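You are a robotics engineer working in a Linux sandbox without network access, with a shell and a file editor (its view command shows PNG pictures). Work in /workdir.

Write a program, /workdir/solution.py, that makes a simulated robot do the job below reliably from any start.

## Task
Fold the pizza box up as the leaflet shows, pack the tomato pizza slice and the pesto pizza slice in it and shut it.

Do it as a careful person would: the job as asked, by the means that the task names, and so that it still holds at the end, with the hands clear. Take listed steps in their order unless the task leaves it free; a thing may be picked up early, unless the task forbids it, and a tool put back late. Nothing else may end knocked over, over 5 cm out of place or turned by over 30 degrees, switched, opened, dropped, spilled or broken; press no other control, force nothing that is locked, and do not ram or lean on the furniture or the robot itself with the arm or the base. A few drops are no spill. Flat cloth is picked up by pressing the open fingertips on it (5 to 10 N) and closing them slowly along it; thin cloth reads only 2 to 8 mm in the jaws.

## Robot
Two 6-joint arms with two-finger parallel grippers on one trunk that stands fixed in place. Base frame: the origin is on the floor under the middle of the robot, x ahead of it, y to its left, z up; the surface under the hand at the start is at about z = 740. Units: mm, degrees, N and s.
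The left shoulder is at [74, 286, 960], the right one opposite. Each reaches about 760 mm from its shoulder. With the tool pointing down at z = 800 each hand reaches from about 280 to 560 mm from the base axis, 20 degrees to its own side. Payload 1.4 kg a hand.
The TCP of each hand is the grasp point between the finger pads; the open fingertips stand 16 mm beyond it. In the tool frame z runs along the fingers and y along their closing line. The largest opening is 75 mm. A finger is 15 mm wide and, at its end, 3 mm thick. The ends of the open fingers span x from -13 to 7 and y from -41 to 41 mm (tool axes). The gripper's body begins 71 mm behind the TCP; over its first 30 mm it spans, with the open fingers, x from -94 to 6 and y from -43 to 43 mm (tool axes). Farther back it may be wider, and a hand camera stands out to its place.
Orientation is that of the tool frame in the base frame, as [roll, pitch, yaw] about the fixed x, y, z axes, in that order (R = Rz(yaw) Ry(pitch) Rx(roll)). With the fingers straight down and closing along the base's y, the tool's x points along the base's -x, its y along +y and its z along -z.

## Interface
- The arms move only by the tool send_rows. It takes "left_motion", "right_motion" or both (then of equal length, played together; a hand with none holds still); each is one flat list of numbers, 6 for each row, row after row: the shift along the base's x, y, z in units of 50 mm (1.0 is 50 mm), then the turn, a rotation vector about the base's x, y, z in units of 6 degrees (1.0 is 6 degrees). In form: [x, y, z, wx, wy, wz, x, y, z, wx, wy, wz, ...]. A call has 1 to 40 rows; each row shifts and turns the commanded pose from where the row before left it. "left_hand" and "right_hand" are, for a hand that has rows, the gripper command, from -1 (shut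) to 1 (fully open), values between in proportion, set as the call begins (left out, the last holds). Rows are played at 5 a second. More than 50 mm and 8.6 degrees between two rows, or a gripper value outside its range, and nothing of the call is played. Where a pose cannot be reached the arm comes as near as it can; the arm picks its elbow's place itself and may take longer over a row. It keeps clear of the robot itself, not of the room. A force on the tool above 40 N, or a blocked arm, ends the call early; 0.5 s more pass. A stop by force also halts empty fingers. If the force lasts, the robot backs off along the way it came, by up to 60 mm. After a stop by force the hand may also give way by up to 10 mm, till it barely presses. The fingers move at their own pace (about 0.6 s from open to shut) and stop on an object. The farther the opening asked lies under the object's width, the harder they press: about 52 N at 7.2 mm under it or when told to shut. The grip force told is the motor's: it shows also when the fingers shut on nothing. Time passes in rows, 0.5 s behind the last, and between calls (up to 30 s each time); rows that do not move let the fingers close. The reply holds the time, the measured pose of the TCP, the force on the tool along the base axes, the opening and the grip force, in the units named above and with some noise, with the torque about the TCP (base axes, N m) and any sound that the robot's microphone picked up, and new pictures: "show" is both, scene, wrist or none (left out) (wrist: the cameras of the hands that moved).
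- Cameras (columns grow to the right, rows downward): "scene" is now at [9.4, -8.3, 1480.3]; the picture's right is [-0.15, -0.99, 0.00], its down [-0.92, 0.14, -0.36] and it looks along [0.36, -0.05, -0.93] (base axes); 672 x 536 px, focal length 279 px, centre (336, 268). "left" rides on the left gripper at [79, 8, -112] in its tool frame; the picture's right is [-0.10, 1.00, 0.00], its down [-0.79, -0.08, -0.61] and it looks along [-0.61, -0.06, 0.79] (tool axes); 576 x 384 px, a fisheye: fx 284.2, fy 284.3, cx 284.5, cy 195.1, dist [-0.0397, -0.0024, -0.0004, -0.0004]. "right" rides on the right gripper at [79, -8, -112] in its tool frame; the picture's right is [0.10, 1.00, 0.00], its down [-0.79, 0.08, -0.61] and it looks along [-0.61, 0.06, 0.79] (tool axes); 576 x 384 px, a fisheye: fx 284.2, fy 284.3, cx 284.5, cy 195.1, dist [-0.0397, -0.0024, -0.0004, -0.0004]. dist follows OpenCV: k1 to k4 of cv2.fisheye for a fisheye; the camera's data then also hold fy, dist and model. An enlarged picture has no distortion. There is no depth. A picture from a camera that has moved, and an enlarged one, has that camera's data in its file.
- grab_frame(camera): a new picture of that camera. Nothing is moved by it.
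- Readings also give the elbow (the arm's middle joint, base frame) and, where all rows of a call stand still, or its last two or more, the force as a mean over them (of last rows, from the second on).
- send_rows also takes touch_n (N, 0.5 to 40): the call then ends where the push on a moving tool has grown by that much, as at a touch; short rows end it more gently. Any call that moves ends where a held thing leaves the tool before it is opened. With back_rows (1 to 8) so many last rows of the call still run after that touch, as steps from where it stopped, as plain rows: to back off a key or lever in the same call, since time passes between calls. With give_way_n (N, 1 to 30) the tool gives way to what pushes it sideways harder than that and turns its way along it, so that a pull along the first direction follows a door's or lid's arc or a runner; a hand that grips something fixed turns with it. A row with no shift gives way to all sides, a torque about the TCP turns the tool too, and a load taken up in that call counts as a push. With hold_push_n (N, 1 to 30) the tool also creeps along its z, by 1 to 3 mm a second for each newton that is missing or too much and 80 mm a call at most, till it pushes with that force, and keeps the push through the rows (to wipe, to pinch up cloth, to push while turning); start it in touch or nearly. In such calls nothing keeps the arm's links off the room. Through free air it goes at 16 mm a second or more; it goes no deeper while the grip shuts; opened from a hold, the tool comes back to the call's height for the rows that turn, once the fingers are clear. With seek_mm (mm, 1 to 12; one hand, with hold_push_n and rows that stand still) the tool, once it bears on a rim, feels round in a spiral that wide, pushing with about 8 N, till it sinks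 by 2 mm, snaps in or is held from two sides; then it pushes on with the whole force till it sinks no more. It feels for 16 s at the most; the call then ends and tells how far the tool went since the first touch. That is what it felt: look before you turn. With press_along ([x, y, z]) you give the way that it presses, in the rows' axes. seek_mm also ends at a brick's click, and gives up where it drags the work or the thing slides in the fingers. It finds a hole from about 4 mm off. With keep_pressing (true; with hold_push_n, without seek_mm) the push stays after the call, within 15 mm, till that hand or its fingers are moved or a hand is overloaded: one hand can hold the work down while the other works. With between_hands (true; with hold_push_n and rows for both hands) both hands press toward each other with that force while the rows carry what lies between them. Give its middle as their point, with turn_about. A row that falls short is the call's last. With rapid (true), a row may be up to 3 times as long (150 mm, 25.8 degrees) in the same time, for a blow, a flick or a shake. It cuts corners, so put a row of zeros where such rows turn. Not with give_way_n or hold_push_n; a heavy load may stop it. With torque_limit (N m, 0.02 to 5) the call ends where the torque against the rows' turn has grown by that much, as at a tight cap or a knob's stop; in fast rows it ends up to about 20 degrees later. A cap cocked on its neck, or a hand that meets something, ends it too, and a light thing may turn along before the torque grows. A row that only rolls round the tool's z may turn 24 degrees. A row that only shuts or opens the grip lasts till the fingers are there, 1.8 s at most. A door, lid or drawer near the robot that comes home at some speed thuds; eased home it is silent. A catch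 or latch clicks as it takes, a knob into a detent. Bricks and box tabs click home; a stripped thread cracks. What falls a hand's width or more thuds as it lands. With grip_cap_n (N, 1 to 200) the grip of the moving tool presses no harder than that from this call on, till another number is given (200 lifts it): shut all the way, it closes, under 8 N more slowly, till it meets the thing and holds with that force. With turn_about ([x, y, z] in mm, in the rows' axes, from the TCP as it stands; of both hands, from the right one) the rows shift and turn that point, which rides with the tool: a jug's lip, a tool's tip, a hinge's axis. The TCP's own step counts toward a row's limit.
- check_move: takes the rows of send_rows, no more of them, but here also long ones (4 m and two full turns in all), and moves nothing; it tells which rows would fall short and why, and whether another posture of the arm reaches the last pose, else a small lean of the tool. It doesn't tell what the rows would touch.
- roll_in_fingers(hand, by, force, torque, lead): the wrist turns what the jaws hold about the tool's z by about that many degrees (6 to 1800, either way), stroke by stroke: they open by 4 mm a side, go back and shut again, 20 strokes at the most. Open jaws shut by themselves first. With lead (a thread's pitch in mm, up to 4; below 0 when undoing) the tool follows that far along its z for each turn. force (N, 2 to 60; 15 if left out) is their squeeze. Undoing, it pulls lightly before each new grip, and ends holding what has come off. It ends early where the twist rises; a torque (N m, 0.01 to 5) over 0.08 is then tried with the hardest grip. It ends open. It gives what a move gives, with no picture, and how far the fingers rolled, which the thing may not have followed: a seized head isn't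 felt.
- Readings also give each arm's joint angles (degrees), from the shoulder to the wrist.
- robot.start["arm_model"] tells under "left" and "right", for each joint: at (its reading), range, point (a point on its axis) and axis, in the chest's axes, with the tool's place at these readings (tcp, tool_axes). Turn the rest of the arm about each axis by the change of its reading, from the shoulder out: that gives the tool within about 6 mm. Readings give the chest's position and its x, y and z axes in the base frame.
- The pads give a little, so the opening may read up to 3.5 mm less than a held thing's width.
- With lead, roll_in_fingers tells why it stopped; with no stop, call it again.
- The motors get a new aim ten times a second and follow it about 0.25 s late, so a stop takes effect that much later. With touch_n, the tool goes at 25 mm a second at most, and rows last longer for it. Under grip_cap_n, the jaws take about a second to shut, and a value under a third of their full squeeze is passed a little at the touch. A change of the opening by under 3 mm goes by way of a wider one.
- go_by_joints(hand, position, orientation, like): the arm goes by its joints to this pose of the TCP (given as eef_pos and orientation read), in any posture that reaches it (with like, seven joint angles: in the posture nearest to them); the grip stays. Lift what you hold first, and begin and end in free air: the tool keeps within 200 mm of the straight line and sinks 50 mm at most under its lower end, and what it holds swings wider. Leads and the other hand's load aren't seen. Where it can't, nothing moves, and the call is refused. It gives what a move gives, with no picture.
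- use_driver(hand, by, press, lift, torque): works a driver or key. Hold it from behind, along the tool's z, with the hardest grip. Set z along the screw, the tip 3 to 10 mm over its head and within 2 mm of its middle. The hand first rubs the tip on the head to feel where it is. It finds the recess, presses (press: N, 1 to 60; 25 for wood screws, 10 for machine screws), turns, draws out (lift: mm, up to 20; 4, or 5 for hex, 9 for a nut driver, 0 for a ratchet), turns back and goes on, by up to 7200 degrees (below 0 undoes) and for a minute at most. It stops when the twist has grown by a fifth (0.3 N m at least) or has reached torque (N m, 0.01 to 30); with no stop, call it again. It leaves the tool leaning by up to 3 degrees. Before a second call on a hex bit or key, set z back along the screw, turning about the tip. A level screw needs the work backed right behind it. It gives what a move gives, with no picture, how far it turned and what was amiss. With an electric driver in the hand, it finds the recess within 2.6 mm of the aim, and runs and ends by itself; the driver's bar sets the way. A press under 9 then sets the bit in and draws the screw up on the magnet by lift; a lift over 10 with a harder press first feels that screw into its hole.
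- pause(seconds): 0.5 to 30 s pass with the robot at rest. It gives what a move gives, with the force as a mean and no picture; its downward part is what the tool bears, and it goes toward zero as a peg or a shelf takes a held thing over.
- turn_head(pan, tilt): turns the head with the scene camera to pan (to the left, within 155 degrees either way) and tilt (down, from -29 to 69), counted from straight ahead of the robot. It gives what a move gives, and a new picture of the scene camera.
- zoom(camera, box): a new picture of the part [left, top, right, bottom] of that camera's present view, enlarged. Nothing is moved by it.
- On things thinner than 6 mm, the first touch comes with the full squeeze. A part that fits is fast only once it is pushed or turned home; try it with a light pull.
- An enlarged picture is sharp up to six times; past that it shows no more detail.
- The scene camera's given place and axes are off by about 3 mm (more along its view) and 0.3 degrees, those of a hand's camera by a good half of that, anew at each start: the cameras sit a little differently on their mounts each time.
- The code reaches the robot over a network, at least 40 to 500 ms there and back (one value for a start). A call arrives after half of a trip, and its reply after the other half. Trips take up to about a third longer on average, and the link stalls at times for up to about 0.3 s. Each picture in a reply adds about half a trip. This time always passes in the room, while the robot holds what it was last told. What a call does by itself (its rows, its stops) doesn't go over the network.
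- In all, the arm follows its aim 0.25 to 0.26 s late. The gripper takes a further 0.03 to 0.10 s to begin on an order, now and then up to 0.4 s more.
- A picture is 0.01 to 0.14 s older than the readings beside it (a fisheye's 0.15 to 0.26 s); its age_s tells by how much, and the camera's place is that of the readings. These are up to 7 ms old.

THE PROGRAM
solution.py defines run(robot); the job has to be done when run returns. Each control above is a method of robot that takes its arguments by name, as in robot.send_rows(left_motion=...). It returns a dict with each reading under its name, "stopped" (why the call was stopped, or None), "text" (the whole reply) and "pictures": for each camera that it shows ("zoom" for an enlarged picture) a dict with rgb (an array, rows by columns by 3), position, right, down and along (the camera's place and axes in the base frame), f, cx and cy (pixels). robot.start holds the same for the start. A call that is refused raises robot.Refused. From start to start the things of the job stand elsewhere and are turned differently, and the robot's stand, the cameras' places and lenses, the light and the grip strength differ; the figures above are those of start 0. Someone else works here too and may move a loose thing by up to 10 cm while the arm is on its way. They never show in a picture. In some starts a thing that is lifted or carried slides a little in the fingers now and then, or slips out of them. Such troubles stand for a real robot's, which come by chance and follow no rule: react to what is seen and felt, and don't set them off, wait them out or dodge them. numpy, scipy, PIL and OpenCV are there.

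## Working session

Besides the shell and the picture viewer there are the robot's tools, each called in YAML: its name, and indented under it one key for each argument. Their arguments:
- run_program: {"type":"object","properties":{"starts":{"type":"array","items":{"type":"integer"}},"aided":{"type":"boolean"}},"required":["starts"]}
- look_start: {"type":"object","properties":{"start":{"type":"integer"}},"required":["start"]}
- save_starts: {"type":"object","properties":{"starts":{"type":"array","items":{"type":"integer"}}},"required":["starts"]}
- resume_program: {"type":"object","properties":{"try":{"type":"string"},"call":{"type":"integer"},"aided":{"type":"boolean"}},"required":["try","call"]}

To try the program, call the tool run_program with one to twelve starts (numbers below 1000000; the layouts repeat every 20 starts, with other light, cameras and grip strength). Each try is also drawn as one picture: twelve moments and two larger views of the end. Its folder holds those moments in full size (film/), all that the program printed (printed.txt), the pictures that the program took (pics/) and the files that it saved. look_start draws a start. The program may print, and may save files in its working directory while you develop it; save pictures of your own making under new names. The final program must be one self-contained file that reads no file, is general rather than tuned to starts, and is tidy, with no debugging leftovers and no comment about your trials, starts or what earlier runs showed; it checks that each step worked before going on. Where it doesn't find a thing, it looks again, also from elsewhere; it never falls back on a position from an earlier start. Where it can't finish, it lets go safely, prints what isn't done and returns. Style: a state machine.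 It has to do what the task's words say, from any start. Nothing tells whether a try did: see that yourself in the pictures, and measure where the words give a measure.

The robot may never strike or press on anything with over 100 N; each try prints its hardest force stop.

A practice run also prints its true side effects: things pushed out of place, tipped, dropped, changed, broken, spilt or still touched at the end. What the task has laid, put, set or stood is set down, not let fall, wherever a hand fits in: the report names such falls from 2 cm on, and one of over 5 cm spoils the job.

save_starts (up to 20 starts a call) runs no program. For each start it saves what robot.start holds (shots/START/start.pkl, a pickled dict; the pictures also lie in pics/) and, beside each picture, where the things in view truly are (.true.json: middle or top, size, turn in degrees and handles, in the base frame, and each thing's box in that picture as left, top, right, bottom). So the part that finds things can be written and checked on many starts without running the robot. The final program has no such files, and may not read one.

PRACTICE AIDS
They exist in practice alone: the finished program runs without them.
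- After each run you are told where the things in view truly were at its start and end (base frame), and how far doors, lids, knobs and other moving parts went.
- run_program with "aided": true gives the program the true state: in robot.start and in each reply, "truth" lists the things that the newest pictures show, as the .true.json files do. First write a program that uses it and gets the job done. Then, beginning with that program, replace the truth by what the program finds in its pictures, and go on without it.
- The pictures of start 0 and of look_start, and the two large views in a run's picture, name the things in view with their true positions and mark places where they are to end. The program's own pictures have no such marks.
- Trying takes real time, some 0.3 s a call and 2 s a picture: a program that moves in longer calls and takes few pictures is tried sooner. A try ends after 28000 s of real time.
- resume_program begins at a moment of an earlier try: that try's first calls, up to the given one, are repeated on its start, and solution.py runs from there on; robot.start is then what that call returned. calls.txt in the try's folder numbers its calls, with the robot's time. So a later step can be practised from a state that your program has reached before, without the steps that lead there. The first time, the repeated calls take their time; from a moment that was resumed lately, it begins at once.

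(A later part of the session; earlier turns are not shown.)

```bash
cd /workdir; cat dev/trace.py dev/dbg.py; ls dev; ls runs/073_start1 | head -50
```

```text
# dev tracing
_take,_look,_arr,_stroke,_shift=Body.take,Body.look,Planner.arrange,Folder.stroke,Planner.shift_box
import sys as _sys
VERB=open('verb.txt','w'); LAST={}
def where():
    f=_sys._getframe(2); out=[]
    while f and len(out)<1:
        if f.f_code.co_name not in('take','send','move','do','reach','pause','look','approach','lift_off','park','tk','lk'): out.append('%s:%d'%(f.f_code.co_name,f.f_lineno))
        f=f.f_back
    return out[0]
def tk(s,r):
    _take(s,r); LAST['r']=r if r.get('truth') else LAST.get('r',r); I=s.belief.box.inverse(); o=''
    for h,a in s.arms.items():
        t=I*s.belief.tool(h)
        if t.t[2]<205: o+=' %s%s w%.1f g%.0f F%s'%(h[0],t.t.round().astype(int),a.width,a.squeeze,(I.R@a.pushing()).round().astype(int))
    VERB.write('%d %s%s %s\n'%(s.robot.n,where(),o,tstr(r) if r.get('truth') else '')); VERB.flush(); return r
def diff(s):
    r=LAST['r']; b=truth(r).get('box')
    if not b: return ''
    return 'd(%.0f,%.0f,%.0f) '%tuple(s.belief.x[:3]-(b['centre'][:2]+[b['yaw']]))+' '.join('%s %d/%d'%(SH(n),round(s.belief.angle(n)),round(a)) for n,a in sorted(tangles(r).items()) if abs(a-s.belief.angle(n))>5)
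_upd=Belief.update
def upd(B,name,pic,*a):
    pre=(B.x.copy(),B.P.copy(),freeze(B.palettes),freeze(B.arms)); f=_upd(B,name,pic,*a); n=JOB.robot.n
    pickle.dump((name,pre,LAST['r'].get('truth'),(pic.data['position'],pic.data.get('age_s',0)),dict(finished=set(B.finished))),open('look_%d.pkl'%n,'wb'))
    VERB.write('   LOOK %s %s %s\n'%(name,f and '%d/%d'%(f.agree.sum(),f.judged.sum()),diff(JOB))); return f
Belief.update=upd
def arr(s,*roles,**k):
    t=time.time(); o=_arr(s,*roles,**k); VERB.write('   ARRANGE %s at %s %.1fs\n'%(o,s.belief.x[:3],time.time()-t)); LAST['o']=o; return o
def shift(s,goal):
    b=s.belief.x[:3].copy(); _shift(s,goal); log(s.robot.n,'shift',b.round().astype(int),'goal',goal.t[:2],round(bearing(*goal.R[:2,0])),'->',s.belief.x[:3].round().astype(int))
def strk(s,name,goal,hold,along):
    a=s.tilt(name); r=_stroke(s,name,goal,hold,along); T=tangles(LAST['r'])
    log(s.robot.n,'stroke',name,tuple(LAST['o']),'%d->%d'%(a,s.tilt(name)),'true',round(T.get(name,-99)),(round(T.get('inner',-99)) if name=='top' else ''),'bent %d'%goal if r else '',s.belief.x[:3].round().astype(int),diff(s)); return r
Body.take,Planner.arrange,Folder.stroke,Planner.shift_box=tk,arr,strk,shift
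_sight,_pick,_lay=Packer.sight,Packer.pick,Packer.lay_in
def tsl(kind,inbox=False):
    T=truth(LAST['r']); t=T.get(kind+' pizza slice'); b=T.get('box')
    if not t: return ''
    F=flat(*t['centre'][:2],t['yaw'],t['foot_top_z'][0])
    if inbox and b: F=flat(*b['centre'][:2],b['yaw'],740).inverse()*F
    return 'true%s yaw %d tilt %d'%(F.t.round().astype(int),bearing(*F.R[:2,0]),t['tilt'])
def sight(s,kind,name,*a,**k):
    f=_sight(s,kind,name,*a,**k); VERB.write('   SIGHT %s %s %s %s\n'%(kind,name,f and '%s yaw %d'%(f.t.round().astype(int),bearing(*f.R[:2,0])),tsl(kind))); return f
def lay(s,kind,hold):
    _lay(s,kind,hold); log(s.robot.n,'laid',kind,tuple(hold),tsl(kind,True))
Packer.sight,Packer.lay_in=sight,lay
def staged(name):
    f=getattr(Job,name)
    def g(s):
        if name in STATES:
            r=s.robot; s.robot=None; room=s.room; s.belief.room=None; pickle.dump((r.n,LAST['r'].get('time_s'),freeze(s),room and {k:(v.astype(np.uint16) if isinstance(v,np.ndarray) else v) for k,v in room.__dict__.items()}),open('cp_%s_%d.pkl'%(name,r.n),'wb')); s.robot=r; s.belief.room=room
        if name==STOP_AT: return 'done'
        try: r=f(s)
        except Exception as e:
            import traceback
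            log(s.robot.n,'TROUBLE in',name,[x.name+':%d'%x.lineno for x in traceback.extract_tb(e.__traceback__) if x.name not in('g','do','move','send','arr','strk')][-3:],str(e)[:150]); raise
        log(s.robot.n,'==',name,'t=%d'%LAST['r'].get('time_s',0),tstr(LAST['r'],STATES[name].creases or ['top'] if name in STATES else ['xx']),diff(s)); return r
    setattr(Job,name,g)
for _n in list(STATES)+['survey','recover','calibrate']: staged(_n)
def run(robot):
    global JOB
    LAST['r']=robot.start
    if CHECKPOINT:
        import zlib
        cps=pickle.loads(zlib.decompress(base64.b64decode(CHECKPOINT))); q=np.array(robot.start['left_joint angles'])[JOINTS]
        def far(c): return sum(np.abs(thaw(c[1][2]).arms[h].q-np.array(robot.start[h+'_joint angles'])[JOINTS]).sum() for h in HANDS)
        state,(n,t,st,room)=min(cps,key=far); JOB=thaw(st); JOB.robot=Spy(robot,n); JOB.belief.arms=JOB.arms; JOB.belief.room=Room.__new__(Room); JOB.room.__dict__.update(room)
        JOB.survey=lambda:(JOB.__dict__.pop('survey'),state)[1]
    else: JOB=Job(Spy(robot))
    JOB.run()
import pickle, base64, io, time
T0=time.time(); CALLS=open('calltimes.txt','w')
np.set_printoptions(precision=1,suppress=True,linewidth=200)
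_log=open('log.txt','w')
def log(*a):
    _log.write(' '.join(str(x) for x in a)+'\n'); _log.flush()
TN={'right side':'side+','left side':'side-','right front ear':'front ear+','left front ear':'front ear-','right back ear':'back ear+','left back ear':'back ear-','front wall':'front','wall top':'top','inner wall':'inner','back wall':'back','lid':'lid','right lid wing':'wing+','left lid wing':'wing-','lid flap':'flap'}
SH=lambda n:n.replace('front ear','fe').replace('back ear','be')
def truth(r): return {t['name'].replace('pizza box ','').replace('pizza box','box'):t for t in r.get('truth',[])}
def tangles(r): return {TN[n]:t['now'] for n,t in truth(r).items() if n in TN}
def tstr(r,only=None):
    b=truth(r).get('box')
    return ('T(%d,%d,%d,%d,%d) '%(*b['centre'][:2],b['centre'][2]-741,b['yaw'],b['tilt']) if b else 'T ')+' '.join('%s=%d'%(SH(n),round(a)) for n,a in sorted(tangles(r).items()) if abs(a)>1.5 and (not only or any(o in n for o in only)))
def bstr(B,only=None): return 'B(%.0f,%.0f,%.1f) '%tuple(B.x[:3])+' '.join('%s=%d'%(SH(n),round(B.angle(n))) for n in sorted(CREASES) if abs(B.angle(n))>1.5 and (not only or any(o in n for o in only)))
class Spy:
    """counts calls, logs notes"""
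    def __init__(s,robot,n=0): s.r=robot; s.start=robot.start; s.Refused=robot.Refused; s.n=n
    def __getattr__(s,name):
        def call(**k):
            t=time.time(); r=getattr(s.r,name)(**k); s.n+=1; CALLS.write('%d %s at %.1f took %.1f sim %.1f pics %d\n'%(s.n,name,t-T0,time.time()-t,r.get('time_s',0),len(r.get('pictures') or {}))); CALLS.flush()
            if name!='check_move':
              for l in r['text'].split('\n'):
                if not l.startswith(('time_s','left_','right_','chest','head pan','left joints allow','right joints allow','stops so far')) and name!='zoom': log('  NOTE',s.n,l[:200])
            return r
        return call
def overlay(B,name,pic,fit=None):
    im=cv2.resize(pic.data['rgb'],None,fx=2,fy=2,interpolation=cv2.INTER_CUBIC); x=B.x if fit is None else fit.x
    idx,own,al,asd,fac,ont=B.outline(name,pic,x)
    if len(idx):
      pts=B.linearise(name,pic,x,idx,own,np.zeros(2))[2]; u=pic.project(B.camera(name,pic,x)[0].inverse()(pts))
      good=set(fit.index[fit.agree]) if fit else set()
      for i,p,o in zip(idx,u,ont): cv2.circle(im,(int(p[0]*2+1),int(p[1]*2+1)),2,(0,0,255) if i in good else (255,0,0) if o else (255,0,255),-1)
    return im
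def save(job,tag):
    r=job.robot; job.robot=None; rep=job.__dict__.pop('reply',None); job.__dict__.pop('picture',None)
    pickle.dump((r.n,freeze(job)),open('cp_%s.pkl'%tag,'wb')); job.robot=r; job.reply=rep; log('== checkpoint',tag,'call',r.n)
def freeze(o):
    if isinstance(o,(Frame,Pose)): return ('@',type(o).__name__,[freeze(v) for v in o])
    if isinstance(o,np.ndarray): return ('#',o.tolist())
    if isinstance(o,np.generic): return o.item()
    if isinstance(o,dict): return {k:freeze(v) for k,v in o.items()}
    if isinstance(o,list): return [freeze(v) for v in o]
    if isinstance(o,tuple) and hasattr(o,'_fields'): return ('@',type(o).__name__,[freeze(v) for v in o])
    if hasattr(o,'__dict__') and type(o).__name__ in globals(): return ('$',type(o).__name__,freeze(o.__dict__))
    return o
def thaw(o):
    if isinstance(o,tuple) and o and isinstance(o[0],str):
        if o[0]=='@': return globals()[o[1]](*[thaw(v) for v in o[2]])
        if o[0]=='#': return np.array(o[1])
        if o[0]=='$':
            c=globals()[o[1]]; r=c.__new__(c); r.__dict__.update(thaw(o[2])); return r
    if isinstance(o,dict): return {k:thaw(v) for k,v in o.items()}
    if isinstance(o,list): return [thaw(v) for v in o]
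    return o
def restore(robot):
    n,st=pickle.loads(base64.b64decode(CHECKPOINT)); job=thaw(st); job.robot=Spy(robot,n); job.belief.arms=job.arms; job.reply=robot.start
    return job
dbg.py
e1.py
e2.py
e3.py
e4.py
lib0.py
map.py
model.py
off.py
r1.py
sl.py
t1.py
t2.py
t3.py
t4.py
t5.py
t6.py
t7.py
t8.py
t9.py
tf.py
trace.py
track0.py
x1.py
y1.py
y2.py
y3.py
z1.py
z2.py
z3.py
z4.py
z5.py
z6.py
z7.py
z8.py
z9.py
zc.py
zlib.py
zs.py
zv.py
calls.txt
calltimes.txt
cp_ears_124.pkl
cp_front_wall_169.pkl
cp_front_wall_289.pkl
cp_front_wall_308.pkl
cp_front_wall_317.pkl
cp_front_wall_325.pkl
cp_front_wall_330.pkl
cp_front_wall_335.pkl
cp_side_walls_6.pkl
film
film.png
log.txt
look_109.pkl
look_111.pkl
look_112.pkl
look_124.pkl
look_126.pkl
look_131.pkl
look_132.pkl
look_139.pkl
look_140.pkl
look_147.pkl
look_148.pkl
look_155.pkl
look_156.pkl
look_161.pkl
look_162.pkl
look_169.pkl
look_17.pkl
look_170.pkl
look_175.pkl
look_176.pkl
look_177.pkl
look_18.pkl
look_186.pkl
look_187.pkl
look_188.pkl
look_19.pkl
look_197.pkl
look_198.pkl
look_199.pkl
look_208.pkl
look_209.pkl
look_211.pkl
look_212.pkl
look_221.pkl
look_222.pkl
look_223.pkl
```

```bash
cd /workdir; sh V 073_start1 250 292 front,top,inner; sh L 073_start1 250 292
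```

```text
250 travel l[2 35 73] w0.3 g41 F[0 0 1] T(386,118,1,-9,0) inner=2 top=13
 LOOK left 168/176 d(-3,3,-0)
251 press_down l[0 36 13] w0.3 g41 F[0 0 -1] T(386,118,1,-9,0) inner=2 top=13
252 press_down l[-3 40 -2] w0.3 g41 F[0 0 -19] T(386,118,0,-9,0) inner=2 top=13
253 travel l[-3 40 -2] w0.3 g41 F[0 0 -19] T(386,118,0,-9,0) inner=2 top=13
254 travel l[-3 40 -2] w0.3 g41 F[0 0 -19] r[-2 -181 47] w0.1 g41 F[0 1 0] T(386,118,0,-9,0) inner=2 top=13
 LOOK right 192/208 d(-2,2,0)
255 roll_front l[-3 40 -2] w0.3 g40 F[0 0 -19] r[0 -161 3] w0.1 g40 F[0 2 -3] T(386,118,0,-9,0) inner=2 top=13
256 roll_front l[-3 40 -2] w0.3 g41 F[0 0 -19] r[0 -161 2] w0.1 g41 F[0 3 -4] T(386,118,0,-9,0) inner=2 top=13
257 roll_front l[-3 40 -2] w0.3 g40 F[0 0 -19] r[-4 -158 2] w0.1 g40 F[-1 3 -2] T(386,118,0,-9,0) inner=2 top=13
258 roll_front l[-3 40 -2] w0.3 g41 F[0 0 -19] r[-3 -149 22] w0.1 g41 F[-1 4 0] T(386,118,0,-9,0) front=5 inner=9 top=26
259 roll_front l[-3 40 -2] w0.3 g41 F[0 0 -19] r[-2 -131 44] w0.1 g40 F[0 4 0] T(386,118,0,-9,0) front=18 inner=14 top=38
260 roll_front l[-3 40 -2] w0.3 g41 F[0 0 -19] r[0 -130 45] w35.8 g0 F[0 4 0] T(386,118,0,-9,0) front=39 inner=13 top=45
261 roll_front l[-3 40 -2] w0.3 g41 F[0 0 -19] r[1 -109 55] w35.8 g0 F[0 2 0] T(386,118,0,-9,0) front=66 inner=9 top=35
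262 roll_front l[-3 40 -2] w0.3 g40 F[0 0 -19] r[1 -98 56] w35.9 g0 F[0 1 0] T(386,118,0,-9,0) front=76 inner=9 top=34
263 roll_front l[-3 40 -2] w0.3 g41 F[0 0 -19] r[1 -89 55] w35.9 g0 F[0 1 -1] T(386,118,0,-9,0) front=86 inner=9 top=34
264 roll_front l[-3 40 -2] w0.3 g41 F[0 0 -19] r[1 -82 53] w35.9 g0 F[0 1 -3] T(386,118,0,-9,0) front=91 inner=10 top=41
265 roll_front l[-3 40 -2] w0.3 g41 F[0 0 -19] r[1 -77 48] w35.9 g0 F[0 1 -5] T(387,118,0,-9,0) front=91 inner=13 top=54
266 roll_front l[-3 40 -2] w0.3 g41 F[0 0 -19] r[1 -75 41] w35.8 g0 F[0 0 -5] T(387,118,0,-9,0) front=91 inner=14 top=73
267 roll_front l[-3 40 -2] w0.3 g41 F[0 0 -19] r[1 -75 31] w35.8 g0 F[0 0 -6] T(387,118,0,-9,0) front=91 inner=14 top=87
268 roll_front l[-3 40 -2] w0.3 g40 F[0 0 -19] r[-1 -78 23] w35.8 g0 F[0 -1 -7] T(387,118,0,-9,0) front=91 inner=22 top=98
269 roll_front l[-3 40 -2] w0.3 g41 F[0 0 -19] r[1 -75 23] w28.1 g0 F[0 0 -8] T(386,118,0,-9,0) front=91 inner=22 top=98
270 roll_front l[-3 40 -2] w0.3 g41 F[0 0 -19] r[2 -76 -1] w28.1 g1 F[0 0 -8] T(386,118,0,-9,0) front=90 inner=50 top=98
271 roll_front l[-3 40 -2] w0.3 g41 F[0 0 -19] r[2 -75 2] w28.5 g2 F[0 -1 1] T(386,118,0,-9,0) front=90 inner=50 top=97
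272 roll_front l[-3 40 -2] w0.3 g41 F[0 0 -19] r[-1 -80 5] w8.6 g32 F[0 0 0] T(387,118,0,-9,0) front=90 inner=110 top=70
273 roll_front l[-2 40 -1] w0.3 g40 F[0 0 -18] r[-2 -81 3] w8.7 g32 F[0 -1 1] T(387,118,0,-9,0) front=90 inner=110 top=70
274 roll_front l[-2 40 -1] w0.3 g41 F[0 0 -18] r[0 -84 -2] w8.6 g32 F[0 0 -17] T(387,118,0,-9,0) front=90 inner=109 top=71
275 roll_front l[-5 35 4] w0.3 g40 F[1 0 -22] r[-2 -83 3] w15.1 g1 F[0 0 -2] T(385,115,1,-9,0) front=89 inner=100 top=71
276 let_go l[-2 36 3] w0.3 g40 F[-1 0 1] r[-2 -82 3] w15.0 g2 F[0 0 0] T(385,115,0,-9,0) front=89 inner=100 top=71
277 let_go l[-2 33 4] w13.8 g0 F[-1 0 -1] r[-1 -82 3] w15.0 g2 F[0 0 0] T(386,116,0,-9,0) front=89 inner=98 top=72
278 let_go l[-1 35 58] w13.9 g0 F[-1 1 6] r[-1 -82 3] w15.0 g1 F[0 0 1] T(386,116,0,-9,0) front=89 inner=98 top=73
279 let_go l[-1 35 59] w13.9 g0 F[-1 1 6] r[-1 -82 3] w15.0 g2 F[-1 0 -1] T(386,116,0,-9,0) front=89 inner=98 top=74
280 let_go l[-1 35 59] w13.9 g0 F[-1 1 6] r[1 -80 3] w29.2 g0 F[-1 0 0] T(385,114,1,-9,0) front=86 inner=81 top=68
281 let_go l[-1 35 59] w13.9 g0 F[-1 1 6] r[0 -83 55] w29.9 g5 F[0 0 4] T(383,109,46,-9,5) front=85 inner=78 top=64
282 travel l[-2 34 63] w13.9 g0 F[0 1 2] r[0 -82 56] w29.9 g4 F[0 0 3] T(383,109,46,-9,5) front=85 inner=79 top=64
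283 travel r[0 -82 56] w29.9 g6 F[0 0 3] T(383,109,46,-9,6) front=85 inner=80 top=62
284 travel r[0 -82 60] w30.0 g5 F[0 0 3] T(382,109,49,-9,6) front=85 inner=80 top=62
285 travel T(267,-439,208,-35,4) front=84 inner=80 top=62
286 views T(267,-439,208,-35,4) front=84 inner=81 top=61
 LOOK scene None d(117,559,26) front 0/84 inner -1/81 top 16/61
 LOOK scene 51/56 d(-103,558,211) front 6/84 inner -2/81 top 17/61
287 travel r[14 111 188] w29.3 g1 F[1 1 0] T(82,48,165,58,13) front=87 inner=91 top=65
 LOOK right None d(82,71,118) front 6/87 inner -2/91 top 17/65
288 travel T(265,-449,168,-35,27) front=84 inner=77 top=63
289 travel l[-10 74 187] w13.9 g0 F[0 0 -1] T(265,-449,168,-35,27) front=84 inner=77 top=63
 LOOK left None d(-101,568,211) front 6/84 inner -2/77 top 17/63
290 travel l[-82 -25 75] w35.6 g0 F[0 0 1] T(265,-449,168,-35,27) front=84 inner=77 top=63
 LOOK left None d(-101,568,211) front 6/84 inner -2/77 top 17/63
291 rise l[-82 -25 126] w35.6 g0 F[0 -1 2] T(265,-449,168,-35,27) front=84 inner=77 top=63
 LOOK left 30/30 d(-97,611,214) front 7/84 inner -2/77 top 16/63
292 shift_box l[-78 21 75] w35.6 g0 F[0 0 -1] T(265,-449,168,-35,27) front=84 inner=77 top=63
 NOTE 275 stopped in row 2 (right hand): the force on the tool passed its limit at 40 N 
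275 TROUBLE in front_wall [front_wall:1893, roll_front:1472] the arm stopped: stopped in row 2 (right hand): the force on the tool passed its limit at
281 == recover t=812 T(383,109,46,-9,5) d(1,11,0) front 0/85 inner -1/78 top 16/64
286 == survey t=826 T(267,-439,208,-35,4) d(-103,558,211) front 6/84 inner -2/81 top 17/61
289 == calibrate t=859 T(265,-449,168,-35,27) d(-101,568,211) front 6/84 inner -2/77 top 17/63
```

```bash
cd /workdir; sh V 073_start14 248 280 front,top,inner,side,fe
```

```text
248 travel l[1 36 77] w0.0 g43 F[0 -1 -2] T(360,110,1,-6,0) fe+=87 fe-=89 side+=88 side-=88 top=15
 LOOK left 192/204 d(5,1,-1)
249 press_down l[0 35 16] w0.0 g42 F[0 0 -1] T(360,110,1,-6,0) fe+=87 fe-=89 side+=88 side-=88 top=15
250 press_down l[-3 41 -3] w0.0 g43 F[0 0 -19] T(360,110,0,-6,0) fe+=87 fe-=89 side+=88 side-=88 top=15
251 travel l[-3 41 -3] w0.0 g43 F[0 0 -19] r[-2 -181 47] w0.0 g43 F[0 1 -1] T(360,110,0,-6,0) fe+=87 fe-=89 side+=88 side-=88 top=15
 LOOK right 181/198 d(5,-0,-0)
252 roll_front l[-3 43 -3] w0.0 g43 F[0 0 -19] r[0 -164 1] w0.0 g43 F[0 3 -4] T(360,110,0,-6,0) fe+=87 fe-=89 side+=88 side-=88 top=13
253 roll_front l[-3 43 -3] w0.0 g43 F[0 0 -19] r[0 -164 1] w0.0 g43 F[0 5 -5] T(360,110,0,-6,0) fe+=87 fe-=89 side+=88 side-=88 top=13
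254 roll_front l[-3 43 -3] w0.0 g43 F[0 0 -19] r[-3 -159 1] w0.0 g43 F[-1 5 -3] T(360,110,0,-6,0) fe+=87 fe-=89 side+=88 side-=88 top=13
255 roll_front l[-3 43 -3] w0.0 g42 F[0 0 -19] r[-2 -151 21] w0.0 g43 F[-1 6 -1] T(360,110,0,-6,0) front=3 fe+=87 fe-=89 inner=7 side+=88 side-=88 top=30
256 roll_front l[-3 43 -3] w0.0 g42 F[0 0 -19] r[-2 -128 44] w0.0 g43 F[0 5 0] T(360,110,0,-6,0) front=19 fe+=87 fe-=89 inner=11 side+=88 side-=88 top=47
257 roll_front l[-3 43 -3] w0.0 g43 F[0 0 -19] r[-3 -129 44] w35.6 g0 F[0 5 -1] T(360,110,0,-6,0) front=38 fe+=87 fe-=89 inner=10 side+=88 side-=88 top=49
258 roll_front l[-3 43 -3] w0.0 g43 F[0 0 -19] r[2 -109 55] w35.6 g0 F[0 3 -1] T(360,110,0,-6,0) front=65 fe+=87 fe-=89 inner=6 side+=88 side-=88 top=39
259 roll_front l[-3 43 -3] w0.0 g43 F[0 0 -19] r[1 -97 55] w36.0 g0 F[0 2 -1] T(360,110,0,-6,0) front=76 fe+=88 fe-=89 inner=6 side+=88 side-=88 top=39
260 roll_front l[-3 43 -3] w0.0 g43 F[0 0 -19] r[1 -87 54] w36.0 g0 F[0 3 -3] T(360,110,0,-6,0) front=86 fe+=89 fe-=89 inner=6 side+=88 side-=88 top=39
261 roll_front l[-2 43 -3] w0.0 g43 F[0 0 -19] r[1 -79 50] w36.2 g0 F[0 2 -3] T(360,110,0,-6,0) front=91 fe+=90 fe-=90 inner=8 side+=88 side-=88 top=47
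262 roll_front l[-2 43 -3] w0.0 g43 F[0 0 -19] r[1 -77 48] w36.2 g0 F[0 1 -5] T(360,110,0,-6,0) front=91 fe+=90 fe-=90 inner=10 side+=88 side-=88 top=57
263 roll_front l[-2 43 -3] w0.0 g43 F[0 0 -19] r[1 -74 38] w36.2 g0 F[0 0 -3] T(360,110,0,-6,0) front=91 fe+=90 fe-=90 inner=10 side+=88 side-=88 top=81
264 roll_front l[-2 43 -3] w0.0 g43 F[0 0 -19] r[2 -75 30] w36.2 g0 F[0 -1 -4] T(360,110,0,-6,0) front=91 fe+=90 fe-=90 inner=11 side+=89 side-=89 top=91
265 roll_front l[-2 43 -3] w0.0 g43 F[0 0 -19] r[0 -78 24] w35.9 g1 F[0 -2 -6] T(360,110,0,-6,0) front=91 fe+=90 fe-=90 inner=14 side+=90 side-=90 top=97
266 roll_front l[-2 43 -3] w0.0 g43 F[0 0 -19] r[1 -76 23] w29.1 g5 F[0 0 -8] T(360,110,0,-6,0) front=91 fe+=90 fe-=90 inner=16 side+=90 side-=90 top=98
267 roll_front l[-2 43 -3] w0.0 g43 F[0 0 -19] r[1 -78 -2] w28.0 g1 F[0 -1 -7] T(360,110,0,-6,0) front=90 fe+=90 fe-=90 inner=50 side+=90 side-=90 top=98
268 roll_front l[-2 43 -3] w0.0 g43 F[0 0 -19] r[2 -76 2] w28.1 g3 F[0 -1 1] T(360,110,0,-6,0) front=90 fe+=90 fe-=90 inner=50 side+=90 side-=90 top=97
269 roll_front l[-2 43 -2] w0.0 g42 F[0 0 -19] r[-1 -81 3] w9.0 g30 F[0 0 2] T(360,110,0,-6,0) front=90 fe+=90 fe-=90 inner=110 side+=90 side-=89 top=70
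270 roll_front l[-2 43 -2] w0.0 g43 F[0 0 -19] r[-1 -81 3] w9.0 g30 F[0 0 1] T(360,110,0,-6,0) front=90 fe+=90 fe-=90 inner=110 side+=90 side-=89 top=70
271 roll_front l[-2 43 -2] w0.0 g43 F[0 0 -19] r[0 -84 -2] w9.0 g30 F[0 -1 -16] T(360,110,0,-6,0) front=90 fe+=90 fe-=90 inner=110 side+=90 side-=89 top=70
272 roll_front l[-2 43 -2] w0.0 g43 F[0 0 -19] r[0 -85 1] w18.0 g0 F[0 -1 0] T(360,110,0,-6,0) front=89 fe+=90 fe-=89 inner=105 side+=90 side-=89 top=70
273 roll_front l[-2 43 -2] w0.0 g43 F[0 0 -19] r[-1 -95 2] w66.1 g0 F[0 1 -4] T(360,110,0,-6,0) front=87 fe+=89 fe-=89 inner=90 side+=89 side-=88 top=66
274 rise l[-2 43 -2] w0.0 g43 F[0 0 -19] r[0 -95 105] w66.1 g0 F[0 0 0] T(360,110,0,-6,0) front=52 fe+=87 fe-=88 inner=65 side+=89 side-=88 top=56
 LOOK right 156/170 d(5,1,-0)
275 let_go l[-2 41 0] w0.0 g43 F[0 0 -3] r[1 -94 109] w66.1 g0 F[0 0 0] T(360,110,0,-6,0) front=52 fe+=87 fe-=88 inner=65 side+=89 side-=88 top=56
276 let_go l[-1 37 2] w13.8 g0 F[0 1 -4] r[1 -94 109] w66.1 g0 F[0 0 0] T(360,112,0,-6,0) front=52 fe+=87 fe-=88 inner=65 side+=89 side-=88 top=56
277 let_go l[1 37 64] w13.8 g0 F[0 0 0] r[1 -94 109] w66.1 g0 F[0 0 0] T(360,112,1,-6,0) front=52 fe+=87 fe-=88 inner=65 side+=89 side-=88 top=56
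278 travel r[1 -94 109] w66.1 g0 F[0 0 0] T(360,112,1,-6,0) front=52 fe+=87 fe-=88 inner=65 side+=89 side-=88 top=56
279 travel T(360,112,1,-6,0) side-=88
280 views T(360,112,1,-6,0) side-=88
 LOOK scene 287/288 d(1,1,1)
```

```bash
cd /workdir; for s in 2 7 8 12 15 18; do echo == $s; sh V 073_start$s 0 9999 front,top,inner | grep -E "roll_front|press_front|check_front" | tail -n +16 | head -14 | sed 's/ l\[[^]]*\] w[0-9.]* g[0-9]* F\[[^]]*\]//' | cut -c1-130; grep -n "click" runs/073_start$s/log.txt | head -3; done
```

```text
== 2
258 roll_front r[-1 -76 1] w29.6 g10 F[0 -1 -9] T(341,158,0,10,0) front=90 inner=47 top=97
259 roll_front r[0 -74 5] w29.3 g9 F[1 0 -1] T(341,158,0,10,0) front=89 inner=48 top=97
260 roll_front r[-3 -80 6] w8.4 g56 F[0 0 0] T(341,158,0,10,0) front=90 inner=111 top=70
261 roll_front r[-3 -80 4] w9.2 g10 F[0 -1 0] T(341,158,0,10,0) front=90 inner=110 top=70
262 roll_front r[-4 -84 0] w9.3 g11 F[-1 -1 -18] T(341,158,0,10,0) front=90 inner=106 top=74
263 roll_front r[-4 -83 3] w18.0 g0 F[0 0 -2] T(341,158,0,10,0) front=90 inner=104 top=75
264 roll_front r[-5 -86 6] w65.9 g0 F[0 2 -3] T(341,158,0,10,0) front=89 inner=103 top=75
267 press_front r[-1 -82 52] w66.0 g0 F[1 0 -2] T(341,158,0,10,0) front=89 inner=102 top=76
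268 press_front r[1 -80 49] w66.0 g0 F[1 0 -2] T(341,158,0,10,0) front=89 inner=102 top=76
269 press_front r[0 -80 44] w65.9 g0 F[0 0 -2] T(341,158,0,10,0) front=89 inner=102 top=77
270 press_front r[-1 -81 40] w65.9 g0 F[0 0 -12] T(341,158,0,10,0) front=89 inner=98 top=81
271 press_front r[-3 -81 38] w65.7 g0 F[0 -1 -20] T(341,158,0,10,0) front=89 inner=98 top=81
272 press_front r[0 -81 41] w66.1 g0 F[0 0 -3] T(341,158,0,10,0) front=89 inner=98 top=81
273 press_front r[1 -79 73] w66.1 g0 F[0 0 0] T(341,158,0,10,0) front=89 inner=98 top=81
25:  NOTE 270 heard: click, click
== 7
391 roll_front r[0 -76 -2] w28.3 g2 F[0 -1 -7] T(352,103,0,1,0) front=90 inner=49 top=98
392 roll_front r[1 -75 2] w28.2 g4 F[0 -1 2] T(352,103,0,1,0) front=89 inner=51 top=97
393 roll_front r[0 -81 3] w8.5 g60 F[0 0 1] T(352,102,0,1,0) front=90 inner=112 top=68
394 roll_front r[-1 -82 1] w9.1 g11 F[0 -1 1] T(352,102,0,1,0) front=90 inner=112 top=68
395 roll_front r[0 -85 -4] w9.2 g11 F[0 0 -17] T(352,102,0,1,0) front=90 inner=106 top=75
396 roll_front r[0 -86 0] w18.2 g0 F[0 0 -1] T(352,102,0,1,0) front=89 inner=103 top=76
397 roll_front r[0 -91 3] w65.5 g0 F[0 1 -3] T(352,102,0,1,0) front=89 inner=103 top=76
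400 press_front r[1 -81 50] w65.5 g0 F[0 0 -1] T(352,102,0,1,0) front=89 inner=102 top=76
401 press_front r[3 -79 47] w65.5 g0 F[0 0 -1] T(352,102,0,1,0) front=89 inner=102 top=76
402 press_front r[2 -81 44] w65.5 g0 F[0 0 -1] T(352,102,0,1,0) front=89 inner=102 top=76
403 press_front r[-2 -84 37] w65.4 g0 F[0 0 -11] T(352,102,0,1,0) front=89 inner=98 top=81
404 press_front r[-3 -84 37] w65.4 g0 F[0 0 -19] T(352,102,0,1,0) front=89 inner=98 top=81
405 press_front r[-1 -84 39] w65.5 g0 F[0 0 -2] T(352,102,0,1,0) front=89 inner=98 top=81
406 press_front r[2 -82 70] w65.5 g0 F[0 0 1] T(352,102,0,1,0) front=89 inner=98 top=81
34:  NOTE 403 heard: click, click
== 8
257 roll_front r[2 -76 -2] w29.8 g23 F[0 -1 -7] T(337,98,0,-9,0) front=89 inner=47 top=97
258 roll_front r[2 -74 2] w29.3 g16 F[0 -1 2] T(337,98,0,-9,0) front=88 inner=48 top=97
259 roll_front r[-1 -80 3] w8.4 g55 F[0 -1 2] T(337,98,0,-9,0) front=90 inner=110 top=70
260 roll_front r[-1 -80 3] w9.2 g9 F[0 -1 1] T(337,98,0,-9,0) front=90 inner=110 top=70
261 roll_front r[0 -83 -2] w9.2 g10 F[-1 -1 -17] T(337,98,0,-9,0) front=90 inner=105 top=75
262 roll_front r[-2 -85 0] w18.4 g0 F[0 0 0] T(337,98,0,-9,0) front=89 inner=103 top=76
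263 roll_front r[-1 -84 2] w65.8 g0 F[0 0 -3] T(337,98,0,-9,0) front=89 inner=103 top=76
266 press_front r[-1 -80 50] w65.7 g0 F[0 0 -2] T(337,98,0,-9,0) front=89 inner=102 top=77
267 press_front r[-1 -80 46] w65.7 g0 F[0 0 -2] T(337,99,0,-9,0) front=89 inner=102 top=77
268 press_front r[0 -78 45] w65.7 g0 F[0 0 -2] T(337,99,0,-9,0) front=89 inner=102 top=77
269 press_front r[-2 -82 38] w65.6 g0 F[0 0 -11] T(337,99,0,-9,0) front=89 inner=98 top=81
270 press_front r[-3 -83 37] w65.6 g0 F[0 -1 -19] T(337,99,0,-9,0) front=89 inner=98 top=81
271 press_front r[-2 -82 39] w65.7 g0 F[1 0 -1] T(337,99,0,-9,0) front=89 inner=98 top=81
272 press_front r[-3 -80 69] w65.7 g0 F[0 0 2] T(337,99,0,-9,0) front=89 inner=98 top=81
24:  NOTE 269 heard: click, click
== 12
258 roll_front r[1 -75 0] w28.4 g1 F[0 -1 -7] T(337,98,0,0,0) front=90 inner=50 top=97
259 roll_front r[1 -74 4] w28.1 g3 F[0 -1 0] T(337,98,0,0,0) front=89 inner=51 top=97
260 roll_front r[-1 -79 5] w9.1 g19 F[0 0 0] T(337,98,0,0,0) front=90 inner=110 top=71
261 roll_front r[0 -79 4] w9.1 g19 F[0 -1 0] T(337,98,0,0,0) front=90 inner=110 top=71
262 roll_front r[-1 -81 0] w9.1 g19 F[0 -1 -18] T(337,98,0,0,0) front=90 inner=107 top=73
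263 roll_front r[-1 -83 2] w18.0 g0 F[0 0 -1] T(337,98,0,0,0) front=90 inner=104 top=75
264 roll_front r[1 -81 4] w66.3 g0 F[0 0 -3] T(337,98,0,0,0) front=89 inner=103 top=75
267 press_front r[-1 -80 52] w66.3 g0 F[0 0 -2] T(337,98,0,0,0) front=89 inner=102 top=76
268 press_front r[-1 -80 47] w66.3 g0 F[0 0 -2] T(337,98,0,0,0) front=89 inner=102 top=76
269 press_front r[0 -79 47] w66.3 g0 F[1 0 -2] T(337,98,0,0,0) front=89 inner=102 top=77
270 press_front r[-3 -83 36] w66.4 g0 F[1 0 -11] T(337,98,0,0,0) front=89 inner=98 top=81
271 press_front r[-4 -84 35] w66.4 g0 F[1 0 -18] T(337,98,0,0,0) front=89 inner=98 top=81
272 press_front r[-2 -82 38] w66.5 g0 F[0 1 -2] T(337,98,0,0,0) front=89 inner=98 top=81
273 press_front r[-3 -81 70] w66.5 g0 F[0 0 1] T(337,98,0,0,0) front=89 inner=98 top=81
23:  NOTE 270 heard: click, click
== 15
312 roll_front r[0 -76 -2] w28.2 g2 F[0 -1 -6] T(352,120,0,-1,0) front=90 inner=50 top=98
313 roll_front r[1 -75 2] w28.4 g3 F[0 -1 1] T(352,120,0,-1,0) front=89 inner=50 top=97
314 roll_front r[-2 -80 4] w9.0 g21 F[0 0 2] T(352,120,0,-1,0) front=90 inner=110 top=70
315 roll_front r[-2 -81 3] w9.0 g21 F[0 0 1] T(352,120,0,-1,0) front=90 inner=110 top=70
316 roll_front r[-1 -84 -3] w9.0 g20 F[0 0 -16] T(352,120,0,-1,0) front=90 inner=108 top=72
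317 roll_front r[-2 -85 0] w18.2 g0 F[0 0 1] T(352,120,0,-1,0) front=90 inner=105 top=74
318 roll_front r[-3 -92 2] w65.2 g0 F[-1 2 -4] T(352,120,0,-1,0) front=90 inner=104 top=74
321 press_front r[-3 -81 50] w65.7 g0 F[0 0 0] T(352,120,0,-1,0) front=89 inner=103 top=76
322 press_front r[0 -79 47] w65.7 g0 F[0 0 0] T(352,120,0,-1,0) front=89 inner=103 top=76
323 press_front r[-1 -80 43] w65.7 g0 F[0 0 1] T(352,120,0,-1,0) front=89 inner=103 top=76
324 press_front r[-4 -85 35] w65.7 g0 F[0 0 -9] T(352,120,0,-1,0) front=89 inner=98 top=81
325 press_front r[-5 -85 33] w65.7 g0 F[0 0 -17] T(352,120,0,-1,0) front=89 inner=98 top=81
326 press_front r[-3 -83 37] w65.7 g0 F[0 0 0] T(352,120,0,-1,0) front=89 inner=98 top=81
327 press_front r[-4 -82 66] w65.7 g0 F[-1 0 2] T(352,120,0,-1,0) front=89 inner=98 top=81
32:  NOTE 324 heard: click, click
== 18
282 roll_front r[3 -75 -1] w27.6 g0 F[0 0 -8] T(381,119,0,0,0) front=90 inner=53 top=97
283 roll_front r[2 -75 3] w28.2 g2 F[0 -1 1] T(381,119,0,0,0) front=89 inner=51 top=97
284 roll_front r[0 -78 5] w8.3 g60 F[0 0 0] T(381,119,0,0,0) front=90 inner=110 top=70
285 roll_front r[-1 -80 3] w9.0 g10 F[0 -1 0] T(381,119,0,0,0) front=90 inner=110 top=70
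286 roll_front r[0 -81 -3] w9.1 g12 F[0 0 -17] T(381,119,0,0,0) front=90 inner=104 top=76
287 roll_front r[-1 -83 1] w18.2 g0 F[0 0 0] T(381,119,0,0,0) front=90 inner=104 top=77
288 roll_front r[-2 -87 3] w66.1 g0 F[0 1 -3] T(381,119,0,0,0) front=89 inner=102 top=77
291 press_front r[-2 -82 50] w66.1 g0 F[0 1 -1] T(381,119,0,0,0) front=89 inner=101 top=77
292 press_front r[0 -80 48] w66.1 g0 F[0 0 -2] T(381,119,0,0,0) front=89 inner=101 top=77
293 press_front r[0 -80 46] w66.1 g0 F[0 0 -2] T(381,119,0,0,0) front=89 inner=101 top=77
294 press_front r[-3 -83 36] w66.0 g0 F[0 0 -11] T(381,119,0,0,0) front=89 inner=98 top=81
295 press_front r[-4 -83 34] w66.0 g0 F[0 0 -19] T(381,119,0,0,0) front=89 inner=98 top=81
296 press_front r[-2 -82 38] w66.0 g0 F[1 1 -2] T(381,119,0,0,0) front=89 inner=98 top=81
297 press_front r[-2 -79 69] w66.0 g0 F[0 1 0] T(381,119,0,0,0) front=89 inner=98 top=81
27:  NOTE 294 heard: click, click
```

```bash
cd /workdir; cat src/b_blank.py; sed -n 1,200p src/c_arm.py
```

```text
# --------------------------------------------------------------------------- the blank

HALF = 1.5


def mirror(outline):
    return [(-x, y) for x, y in outline[::-1]]


def symmetric(outline):
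    return outline + mirror(outline)


SIDE = [(81.5, -83.2), (118, -83.2), (118, 83.2), (81.5, 83.2)]
FRONT_EAR = [(84, -83.2), (84, -129.3), (106.5, -129.3), (116.2, -110), (116.2, -83.2)]
BACK_EAR = [(84, 83.2), (116.2, 83.2), (116.2, 108), (106.5, 127.6), (84, 127.6)]
WING = [(77, 130), (82, 131), (88, 135), (95, 143.5), (106, 161.5), (106, 268.8), (77, 280)]

Panel = namedtuple('Panel', 'parent hinge axis outline')
PANELS = {
    'base': Panel(None, None, None, symmetric([(81.5, -86.6), (81.5, 86.6)])),
    'side+': Panel('base', vec(81.5, 0, 0), -Y, SIDE),
    'side-': Panel('base', vec(-81.5, 0, 0), Y, mirror(SIDE)),
    'front ear+': Panel('side+', vec(100, -83.2, 0), -X, FRONT_EAR),
    'front ear-': Panel('side-', vec(-100, -83.2, 0), -X, mirror(FRONT_EAR)),
    'back ear+': Panel('side+', vec(100, 83.2, 0), X, BACK_EAR),
    'back ear-': Panel('side-', vec(-100, 83.2, 0), X, mirror(BACK_EAR)),
    'front': Panel('base', vec(0, -86.6, 0), -X,
                   symmetric([(82.5, -123.7), (82.5, -91), (81, -86.6)])),
    'top': Panel('front', vec(0, -123.7, 0), -X, symmetric([(78, -130.5), (78, -123.7)])),
    'inner': Panel('top', vec(0, -130.5, 0), -X, symmetric(
        [(26, -164), (28, -167), (60, -167), (62, -164), (75, -164), (78, -130.5)])),
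    'back': Panel('base', vec(0, 86.6, 0), X, symmetric([(81, 86.6), (81, 123.7)])),
    'lid': Panel('back', vec(0, 123.7, 0), X, symmetric([(77, 123.7), (77, 286.9)])),
    'wing+': Panel('lid', vec(77, 210, 0), -Y, WING),
    'wing-': Panel('lid', vec(-77, 210, 0), Y, mirror(WING)),
    'flap': Panel('lid', vec(0, 286.9, 0), X, symmetric([(71.5, 286.9), (60.3, 315.5)])),
}
NAMES = list(PANELS)
CREASES = NAMES[1:]


def lineage(name):
    """The creases that carry a panel, its own first."""
    return [name] + lineage(PANELS[name].parent) if PANELS[name].parent else []


def panel_frames(angles):
    """Where each panel's part of the flat pattern lies in the box frame."""
    frames = {'base': flat(0, 0, 0, HALF)}
    for name, angle in zip(CREASES, angles):
        panel = PANELS[name]
        frames[name] = frames[panel.parent] * swing(panel.hinge, panel.axis, angle)
    return list(frames.values())


class Pattern:
    """The flat pattern as a lookup table, and points along all of its edges."""
    CORNER, SCALE, GAP = vec(-125, -175), 4, 4.0

    def __init__(self):
        self.table = np.full((500 * self.SCALE, 250 * self.SCALE), 255, np.uint8)
        rows = []
        for label, panel in enumerate(PANELS.values()):
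            outline = np.array(panel.outline, float)
            cv2.fillPoly(self.table, [np.round((outline - self.CORNER) * self.SCALE).astype(np.int32)], label)
            for a, b in zip(outline, np.roll(outline, -1, 0)):
                length, along = np.linalg.norm(b - a), unit(b - a)
                count = int(length / self.GAP - 0.2)
                rows += [[label, *(a + along * (1 + (i + 0.5) / count * (length - 2))), 0, *along, 0]
                         for i in range(count)]
        rows = np.array(rows)
        self.owner, self.points, self.along = rows[:, 0].astype(int), rows[:, 1:4], rows[:, 4:7]
        self.outward = np.cross(self.along, Z)
        self.carries = np.array([[c in lineage(n) for c in CREASES] for n in NAMES])

    def label(self, xy):
        index = (xy - self.CORNER) * self.SCALE + 0.5
        index = np.clip(index, 0, vec(*self.table.shape[::-1]) - 1).astype(int)
        return self.table[index[..., 1], index[..., 0]]

    def cast(self, frames, eye, rays, skip=None, panels=None):
        """How far along each ray the first panel lies, and which it is (-1 for none)."""
        reach, which = np.full(len(rays), np.inf), np.full(len(rays), -1)
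        for k in range(len(frames)) if panels is None else panels:
            start, way = frames[k].inverse()(eye), rays @ frames[k].R
            for face in (-HALF, 0, HALF):
                s = (face - start[2]) / (way[:, 2] + 1e-9)
                hit = (self.label(start[:2] + s[:, None] * way[:, :2]) == k) & (s > 0) & (s < reach)
                if skip is not None:
                    hit &= skip != k
                reach[hit], which[hit] = s[hit], k
        return reach, which


PATTERN = Pattern()

# --------------------------------------------------------------------------- the arms

TIP = vec(0, 0, 16)
OPEN = 75.0
JOINTS = [0, 1, 3, 4, 5, 6]
STIFFNESS = vec(80, 80, 80, 10, 10, 10)
PLAY = vec(0.33, 0.15, 0.12, 0.1, 0.22, 0.5)
DRAG = vec(0.16, 0.35, 0.25, 0.15, 0.2, 0.2)
SAG = vec(0, 0.06, 0.25, 0.5, 0.5, 1.5)
MOST_GIVE = 130
USUAL = vec(0, 20, 95, 65, 90, 0)
ERRORS = vec(0.45, 0.7, 0.8, 3, 1.3, 2.6, 2.5, 2.5, 2.5)
HAND = np.array([(x, side * y, z) for side in (-1, 1) for x, y, z in (
    (0, 41, 0), (-25, 45, -25), (6, 43, -87), (-45, 43, -87), (-94, 43, -87), (-94, 43, -117),
    (95, 22, -112), (95, 22, -150), (0, 40, -182), (-85, 40, -182))], float)
FINGERS = HAND[:, 2] > -50
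GRIPPER = (HAND[:, 2] > -120) & (HAND[:, 0] < 50)

Pose = namedtuple('Pose', 'R t push at', defaults=(None, vec(0, 0, 0)))
Pose.__doc__ = """Tool axes, the middle between the fingertips, and a push made at a tool point."""


def placed(frame, pose):
    push = None if pose.push is None else frame.R @ pose.push
    return Pose(frame.R @ pose.R, frame(pose.t), push, pose.at)


def raised(pose, height):
    return Pose(pose.R, pose.t + Z * height)


def drawn_back(pose, distance):
    return Pose(pose.R, pose.t - pose.R @ Z * distance)


def off_platform(tool):
    """How far a hand keeps from the platform that carries the robot's trunk."""
    points = Frame(tool.R, tool.t)(HAND)
    return np.maximum(points[:, 0] - np.where(GRIPPER, 190, 165), points[:, 2] - np.where(GRIPPER, 905, 870)).min()


def down(yaw, lean=0):
    """Tool axes with the fingers down, closing along y at yaw 0, the wrist leaning toward +y."""
    return turn(-X, lean) @ turn(Z, yaw) @ np.diag([-1.0, 1, -1])


class Chain:
    """Kinematics of one arm, from the base frame to the middle between the fingertips."""

    def __init__(self, model, chest):
        self.zero = np.array(model['at'])[JOINTS]
        self.limits = np.array(model['range'])[JOINTS]
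        self.axes = unit(np.array(model['axis'])[JOINTS]) @ chest.R.T
        self.points = chest(np.array(model['point'])[JOINTS])
        u, _, v = np.linalg.svd(np.array(model['tool_axes']).T)
        self.tool = chest * Frame(u @ v, model['tcp'] + u @ v @ TIP)
        roll = self.axes[5]
        self.wrist = self.points[5] + roll * ((self.points[4] - self.points[5]) @ roll)
        self.wrist_in_tool = self.tool.inverse()(self.wrist)
        self.ahead = np.cross(self.axes[1], Z)
        self.upright = np.cross(self.axes[4], self.axes[1])

    def usual_errors(self):
        """Mean and covariance of the joints' zero errors and of a shift that offsets them in the usual posture."""
        tool, axes, points = self.forward(USUAL)
        spread = np.eye(9)
        spread[6:, :6] = -np.radians(np.cross(axes, tool(-TIP) - points)).T
        return np.r_[np.zeros(6), spread[6:, :6] @ self.sag(USUAL) - 1.5 * Z], spread * ERRORS ** 2 @ spread.T

    def corrected(self, errors):
        """The arm as it truly is, given its errors."""
        chain, shift = copy.copy(self), errors[6:]
        chain.zero, chain.points, chain.wrist = self.zero - errors[:6], self.points + shift, self.wrist + shift
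        chain.tool = Frame(self.tool.R, self.tool.t + shift)
        return chain

    def forward(self, q):
        """The tool's frame, and each joint's axis and a point on it."""
        frame, axes, points = HOME, [], []
        for axis, point, angle in zip(self.axes, self.points, q - self.zero):
            axes.append(frame.R @ axis)
            points.append(frame(point))
            frame = frame * swing(point, axis, angle)
        return frame * self.tool, np.array(axes), np.array(points)

    def inverse(self, pose):
        """Joint angles for a pose, and their least margin to a limit (below 0: out of reach)."""
        def planar(v):
            return complex(v @ self.ahead, v[2])

        def angle(c):
            return math.degrees(cmath.phase(c))

        origin, pitch_axis, roll_axis = self.points[0], self.axes[1], self.axes[5]
        wrist = pose.t + pose.R @ self.wrist_in_tool - origin
        pan = wrap(bearing(*self.ahead[:2]) - bearing(*wrist[:2]))
        back = turn(Z, pan)
        R = back @ pose.R @ self.tool.R.T
        spindle = R @ roll_axis
        sway = math.degrees(math.asin(roll_axis @ pitch_axis)
                            - math.asin(max(-1, min(1, spindle @ pitch_axis))))
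        pitch = angle(planar(self.upright) / (planar(spindle) + 1e-9))
        rest = (turn(pitch_axis, pitch) @ turn(self.axes[4], sway)).T @ R @ self.axes[4]
        roll = bearing(rest @ self.axes[4], rest @ np.cross(roll_axis, self.axes[4]))
        shoulder, elbow, fore, centre = (planar(p - origin) for p in (*self.points[1:4], self.wrist))
        goal = planar(back @ wrist) - (centre - fore) * cmath.rect(1, -math.radians(pitch)) - shoulder
        upper, lower = elbow - shoulder, fore - elbow
        bend = (abs(goal) ** 2 - abs(upper) ** 2 - abs(lower) ** 2) / (2 * abs(upper) * abs(lower))
        flex = math.degrees(math.acos(max(-1, min(0.95, bend)))) + angle(lower / upper)
        lift = angle((upper + lower * cmath.rect(1, -math.radians(flex))) / goal)
        middle = self.limits.mean(1)
        change = vec(-pan * self.axes[0, 2], lift, flex, pitch - lift - flex, sway, roll)
        q = middle + wrap(self.zero + change - middle)
        return q, min(self.margin(q), (0.96 - bend) * 60)

    def margin(self, q):
        return np.minimum(q - self.limits[:, 0], self.limits[:, 1] - q).min()

    def nearest(self, pose):
        """A pose turned as little as the joints' limits demand, and moved only if that is not enough."""
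        for _ in range(8):
            q, margin = self.inverse(pose)
            if margin > 2:
                return pose
            tool = self.forward(np.clip(q, *(self.limits + (5, -5)).T))[0]
            pose = Pose(tool.R, pose.t)
        return Pose(*tool)

    def give(self, q, pose):
        """How far the joints trail their command under a pose's push, and the tool with them."""
        tool, axes, points = self.forward(q)
        angles = np.degrees(np.cross(axes, tool(pose.at) - points) @ pose.push / 1000 / STIFFNESS)
        return angles, np.linalg.norm(self.forward(q + angles)[0](-TIP) - tool(-TIP))

    def sag(self, q):
        """How far the links hang below what the motors read."""
        tool, axes, points = self.forward(q)
        weights = (((points[1] + points[2]) / 2, 15, 1), ((points[2] + points[3]) / 2, 10, 2),
                   (points[4], 4, 3), (tool((-20, 0, -126)), 9, 5))
        load = sum(-np.cross(axes, centre - points)[:, 2] * weight * (np.arange(6) <= link)
                   for centre, weight, link in weights)
        return SAG * load / 1000


class Arm:
    """What is known of one arm: its readings, its last command and the slack in its joints."""

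    def __init__(self, name, start):
        self.name = name
        self.chain = Chain(start['arm_model'][name], Frame(np.eye(3), vec(0, 0, start['chest position'][2])))
        self.q = np.array(start[name + '_joint angles'])[JOINTS]
        self.slack = np.zeros(6)
        self.lead, self.trim, self.aimed = np.zeros(6), np.zeros(6), self.q
        self.lens_shift = np.zeros(3)
        self.read(start)
        self.command, self.adrift = self.reading, False

    def read(self, reply):
        R = Rotation.from_euler('xyz', reply[self.name + '_orientation'], degrees=True).as_matrix()
        self.reading = Frame(R, reply[self.name + '_eef_pos'] + R @ TIP)
        self.width = reply[self.name + '_grip_width']
        self.squeeze = reply[self.name + '_grasp_force']
        self.follow(self.chain.inverse(self.reading)[0])

    def follow(self, q):
        """The links trail the motors within the joints' play."""
        self.slack = np.clip(self.slack - (q - self.q), -PLAY, PLAY)
        self.q = q

    def links(self):
        return self.q + self.slack + self.chain.sag(self.q)

    def command_for(self, pose, true_chain):
        """The command that brings the true tool to a pose, through slack, drag and softness."""
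        q, margin = true_chain.inverse(pose)
        if margin < 0:
            raise Trouble('a pose of the %s hand is out of reach' % self.name)
        q = q - self.chain.sag(q) + self.trim
        if pose.push is None:
            extra = self.lead = np.clip(self.lead + 4 * (q - self.aimed), -PLAY - DRAG, PLAY + DRAG)
        else:
            extra, distance = true_chain.give(q, pose)
            extra, self.lead = extra * min(1, MOST_GIVE / (distance + 1e-9)), np.zeros(6)
        self.aimed = q
        return self.chain.forward(np.clip(q + extra, *(self.chain.limits + (1, -1)).T))[0]

    def pushing(self):
        """The force that the fingertips exert, from how far the joints trail their command."""
        tool, axes, points = self.chain.forward(self.q)
        weight = 1 / (DRAG * STIFFNESS)
        levers = np.cross(axes, tool.t - points) / 1000
        torques = np.radians(self.chain.inverse(self.command)[0] - self.q) * STIFFNESS
        return np.linalg.lstsq(levers * weight[:, None], torques * weight, rcond=None)[0]
```

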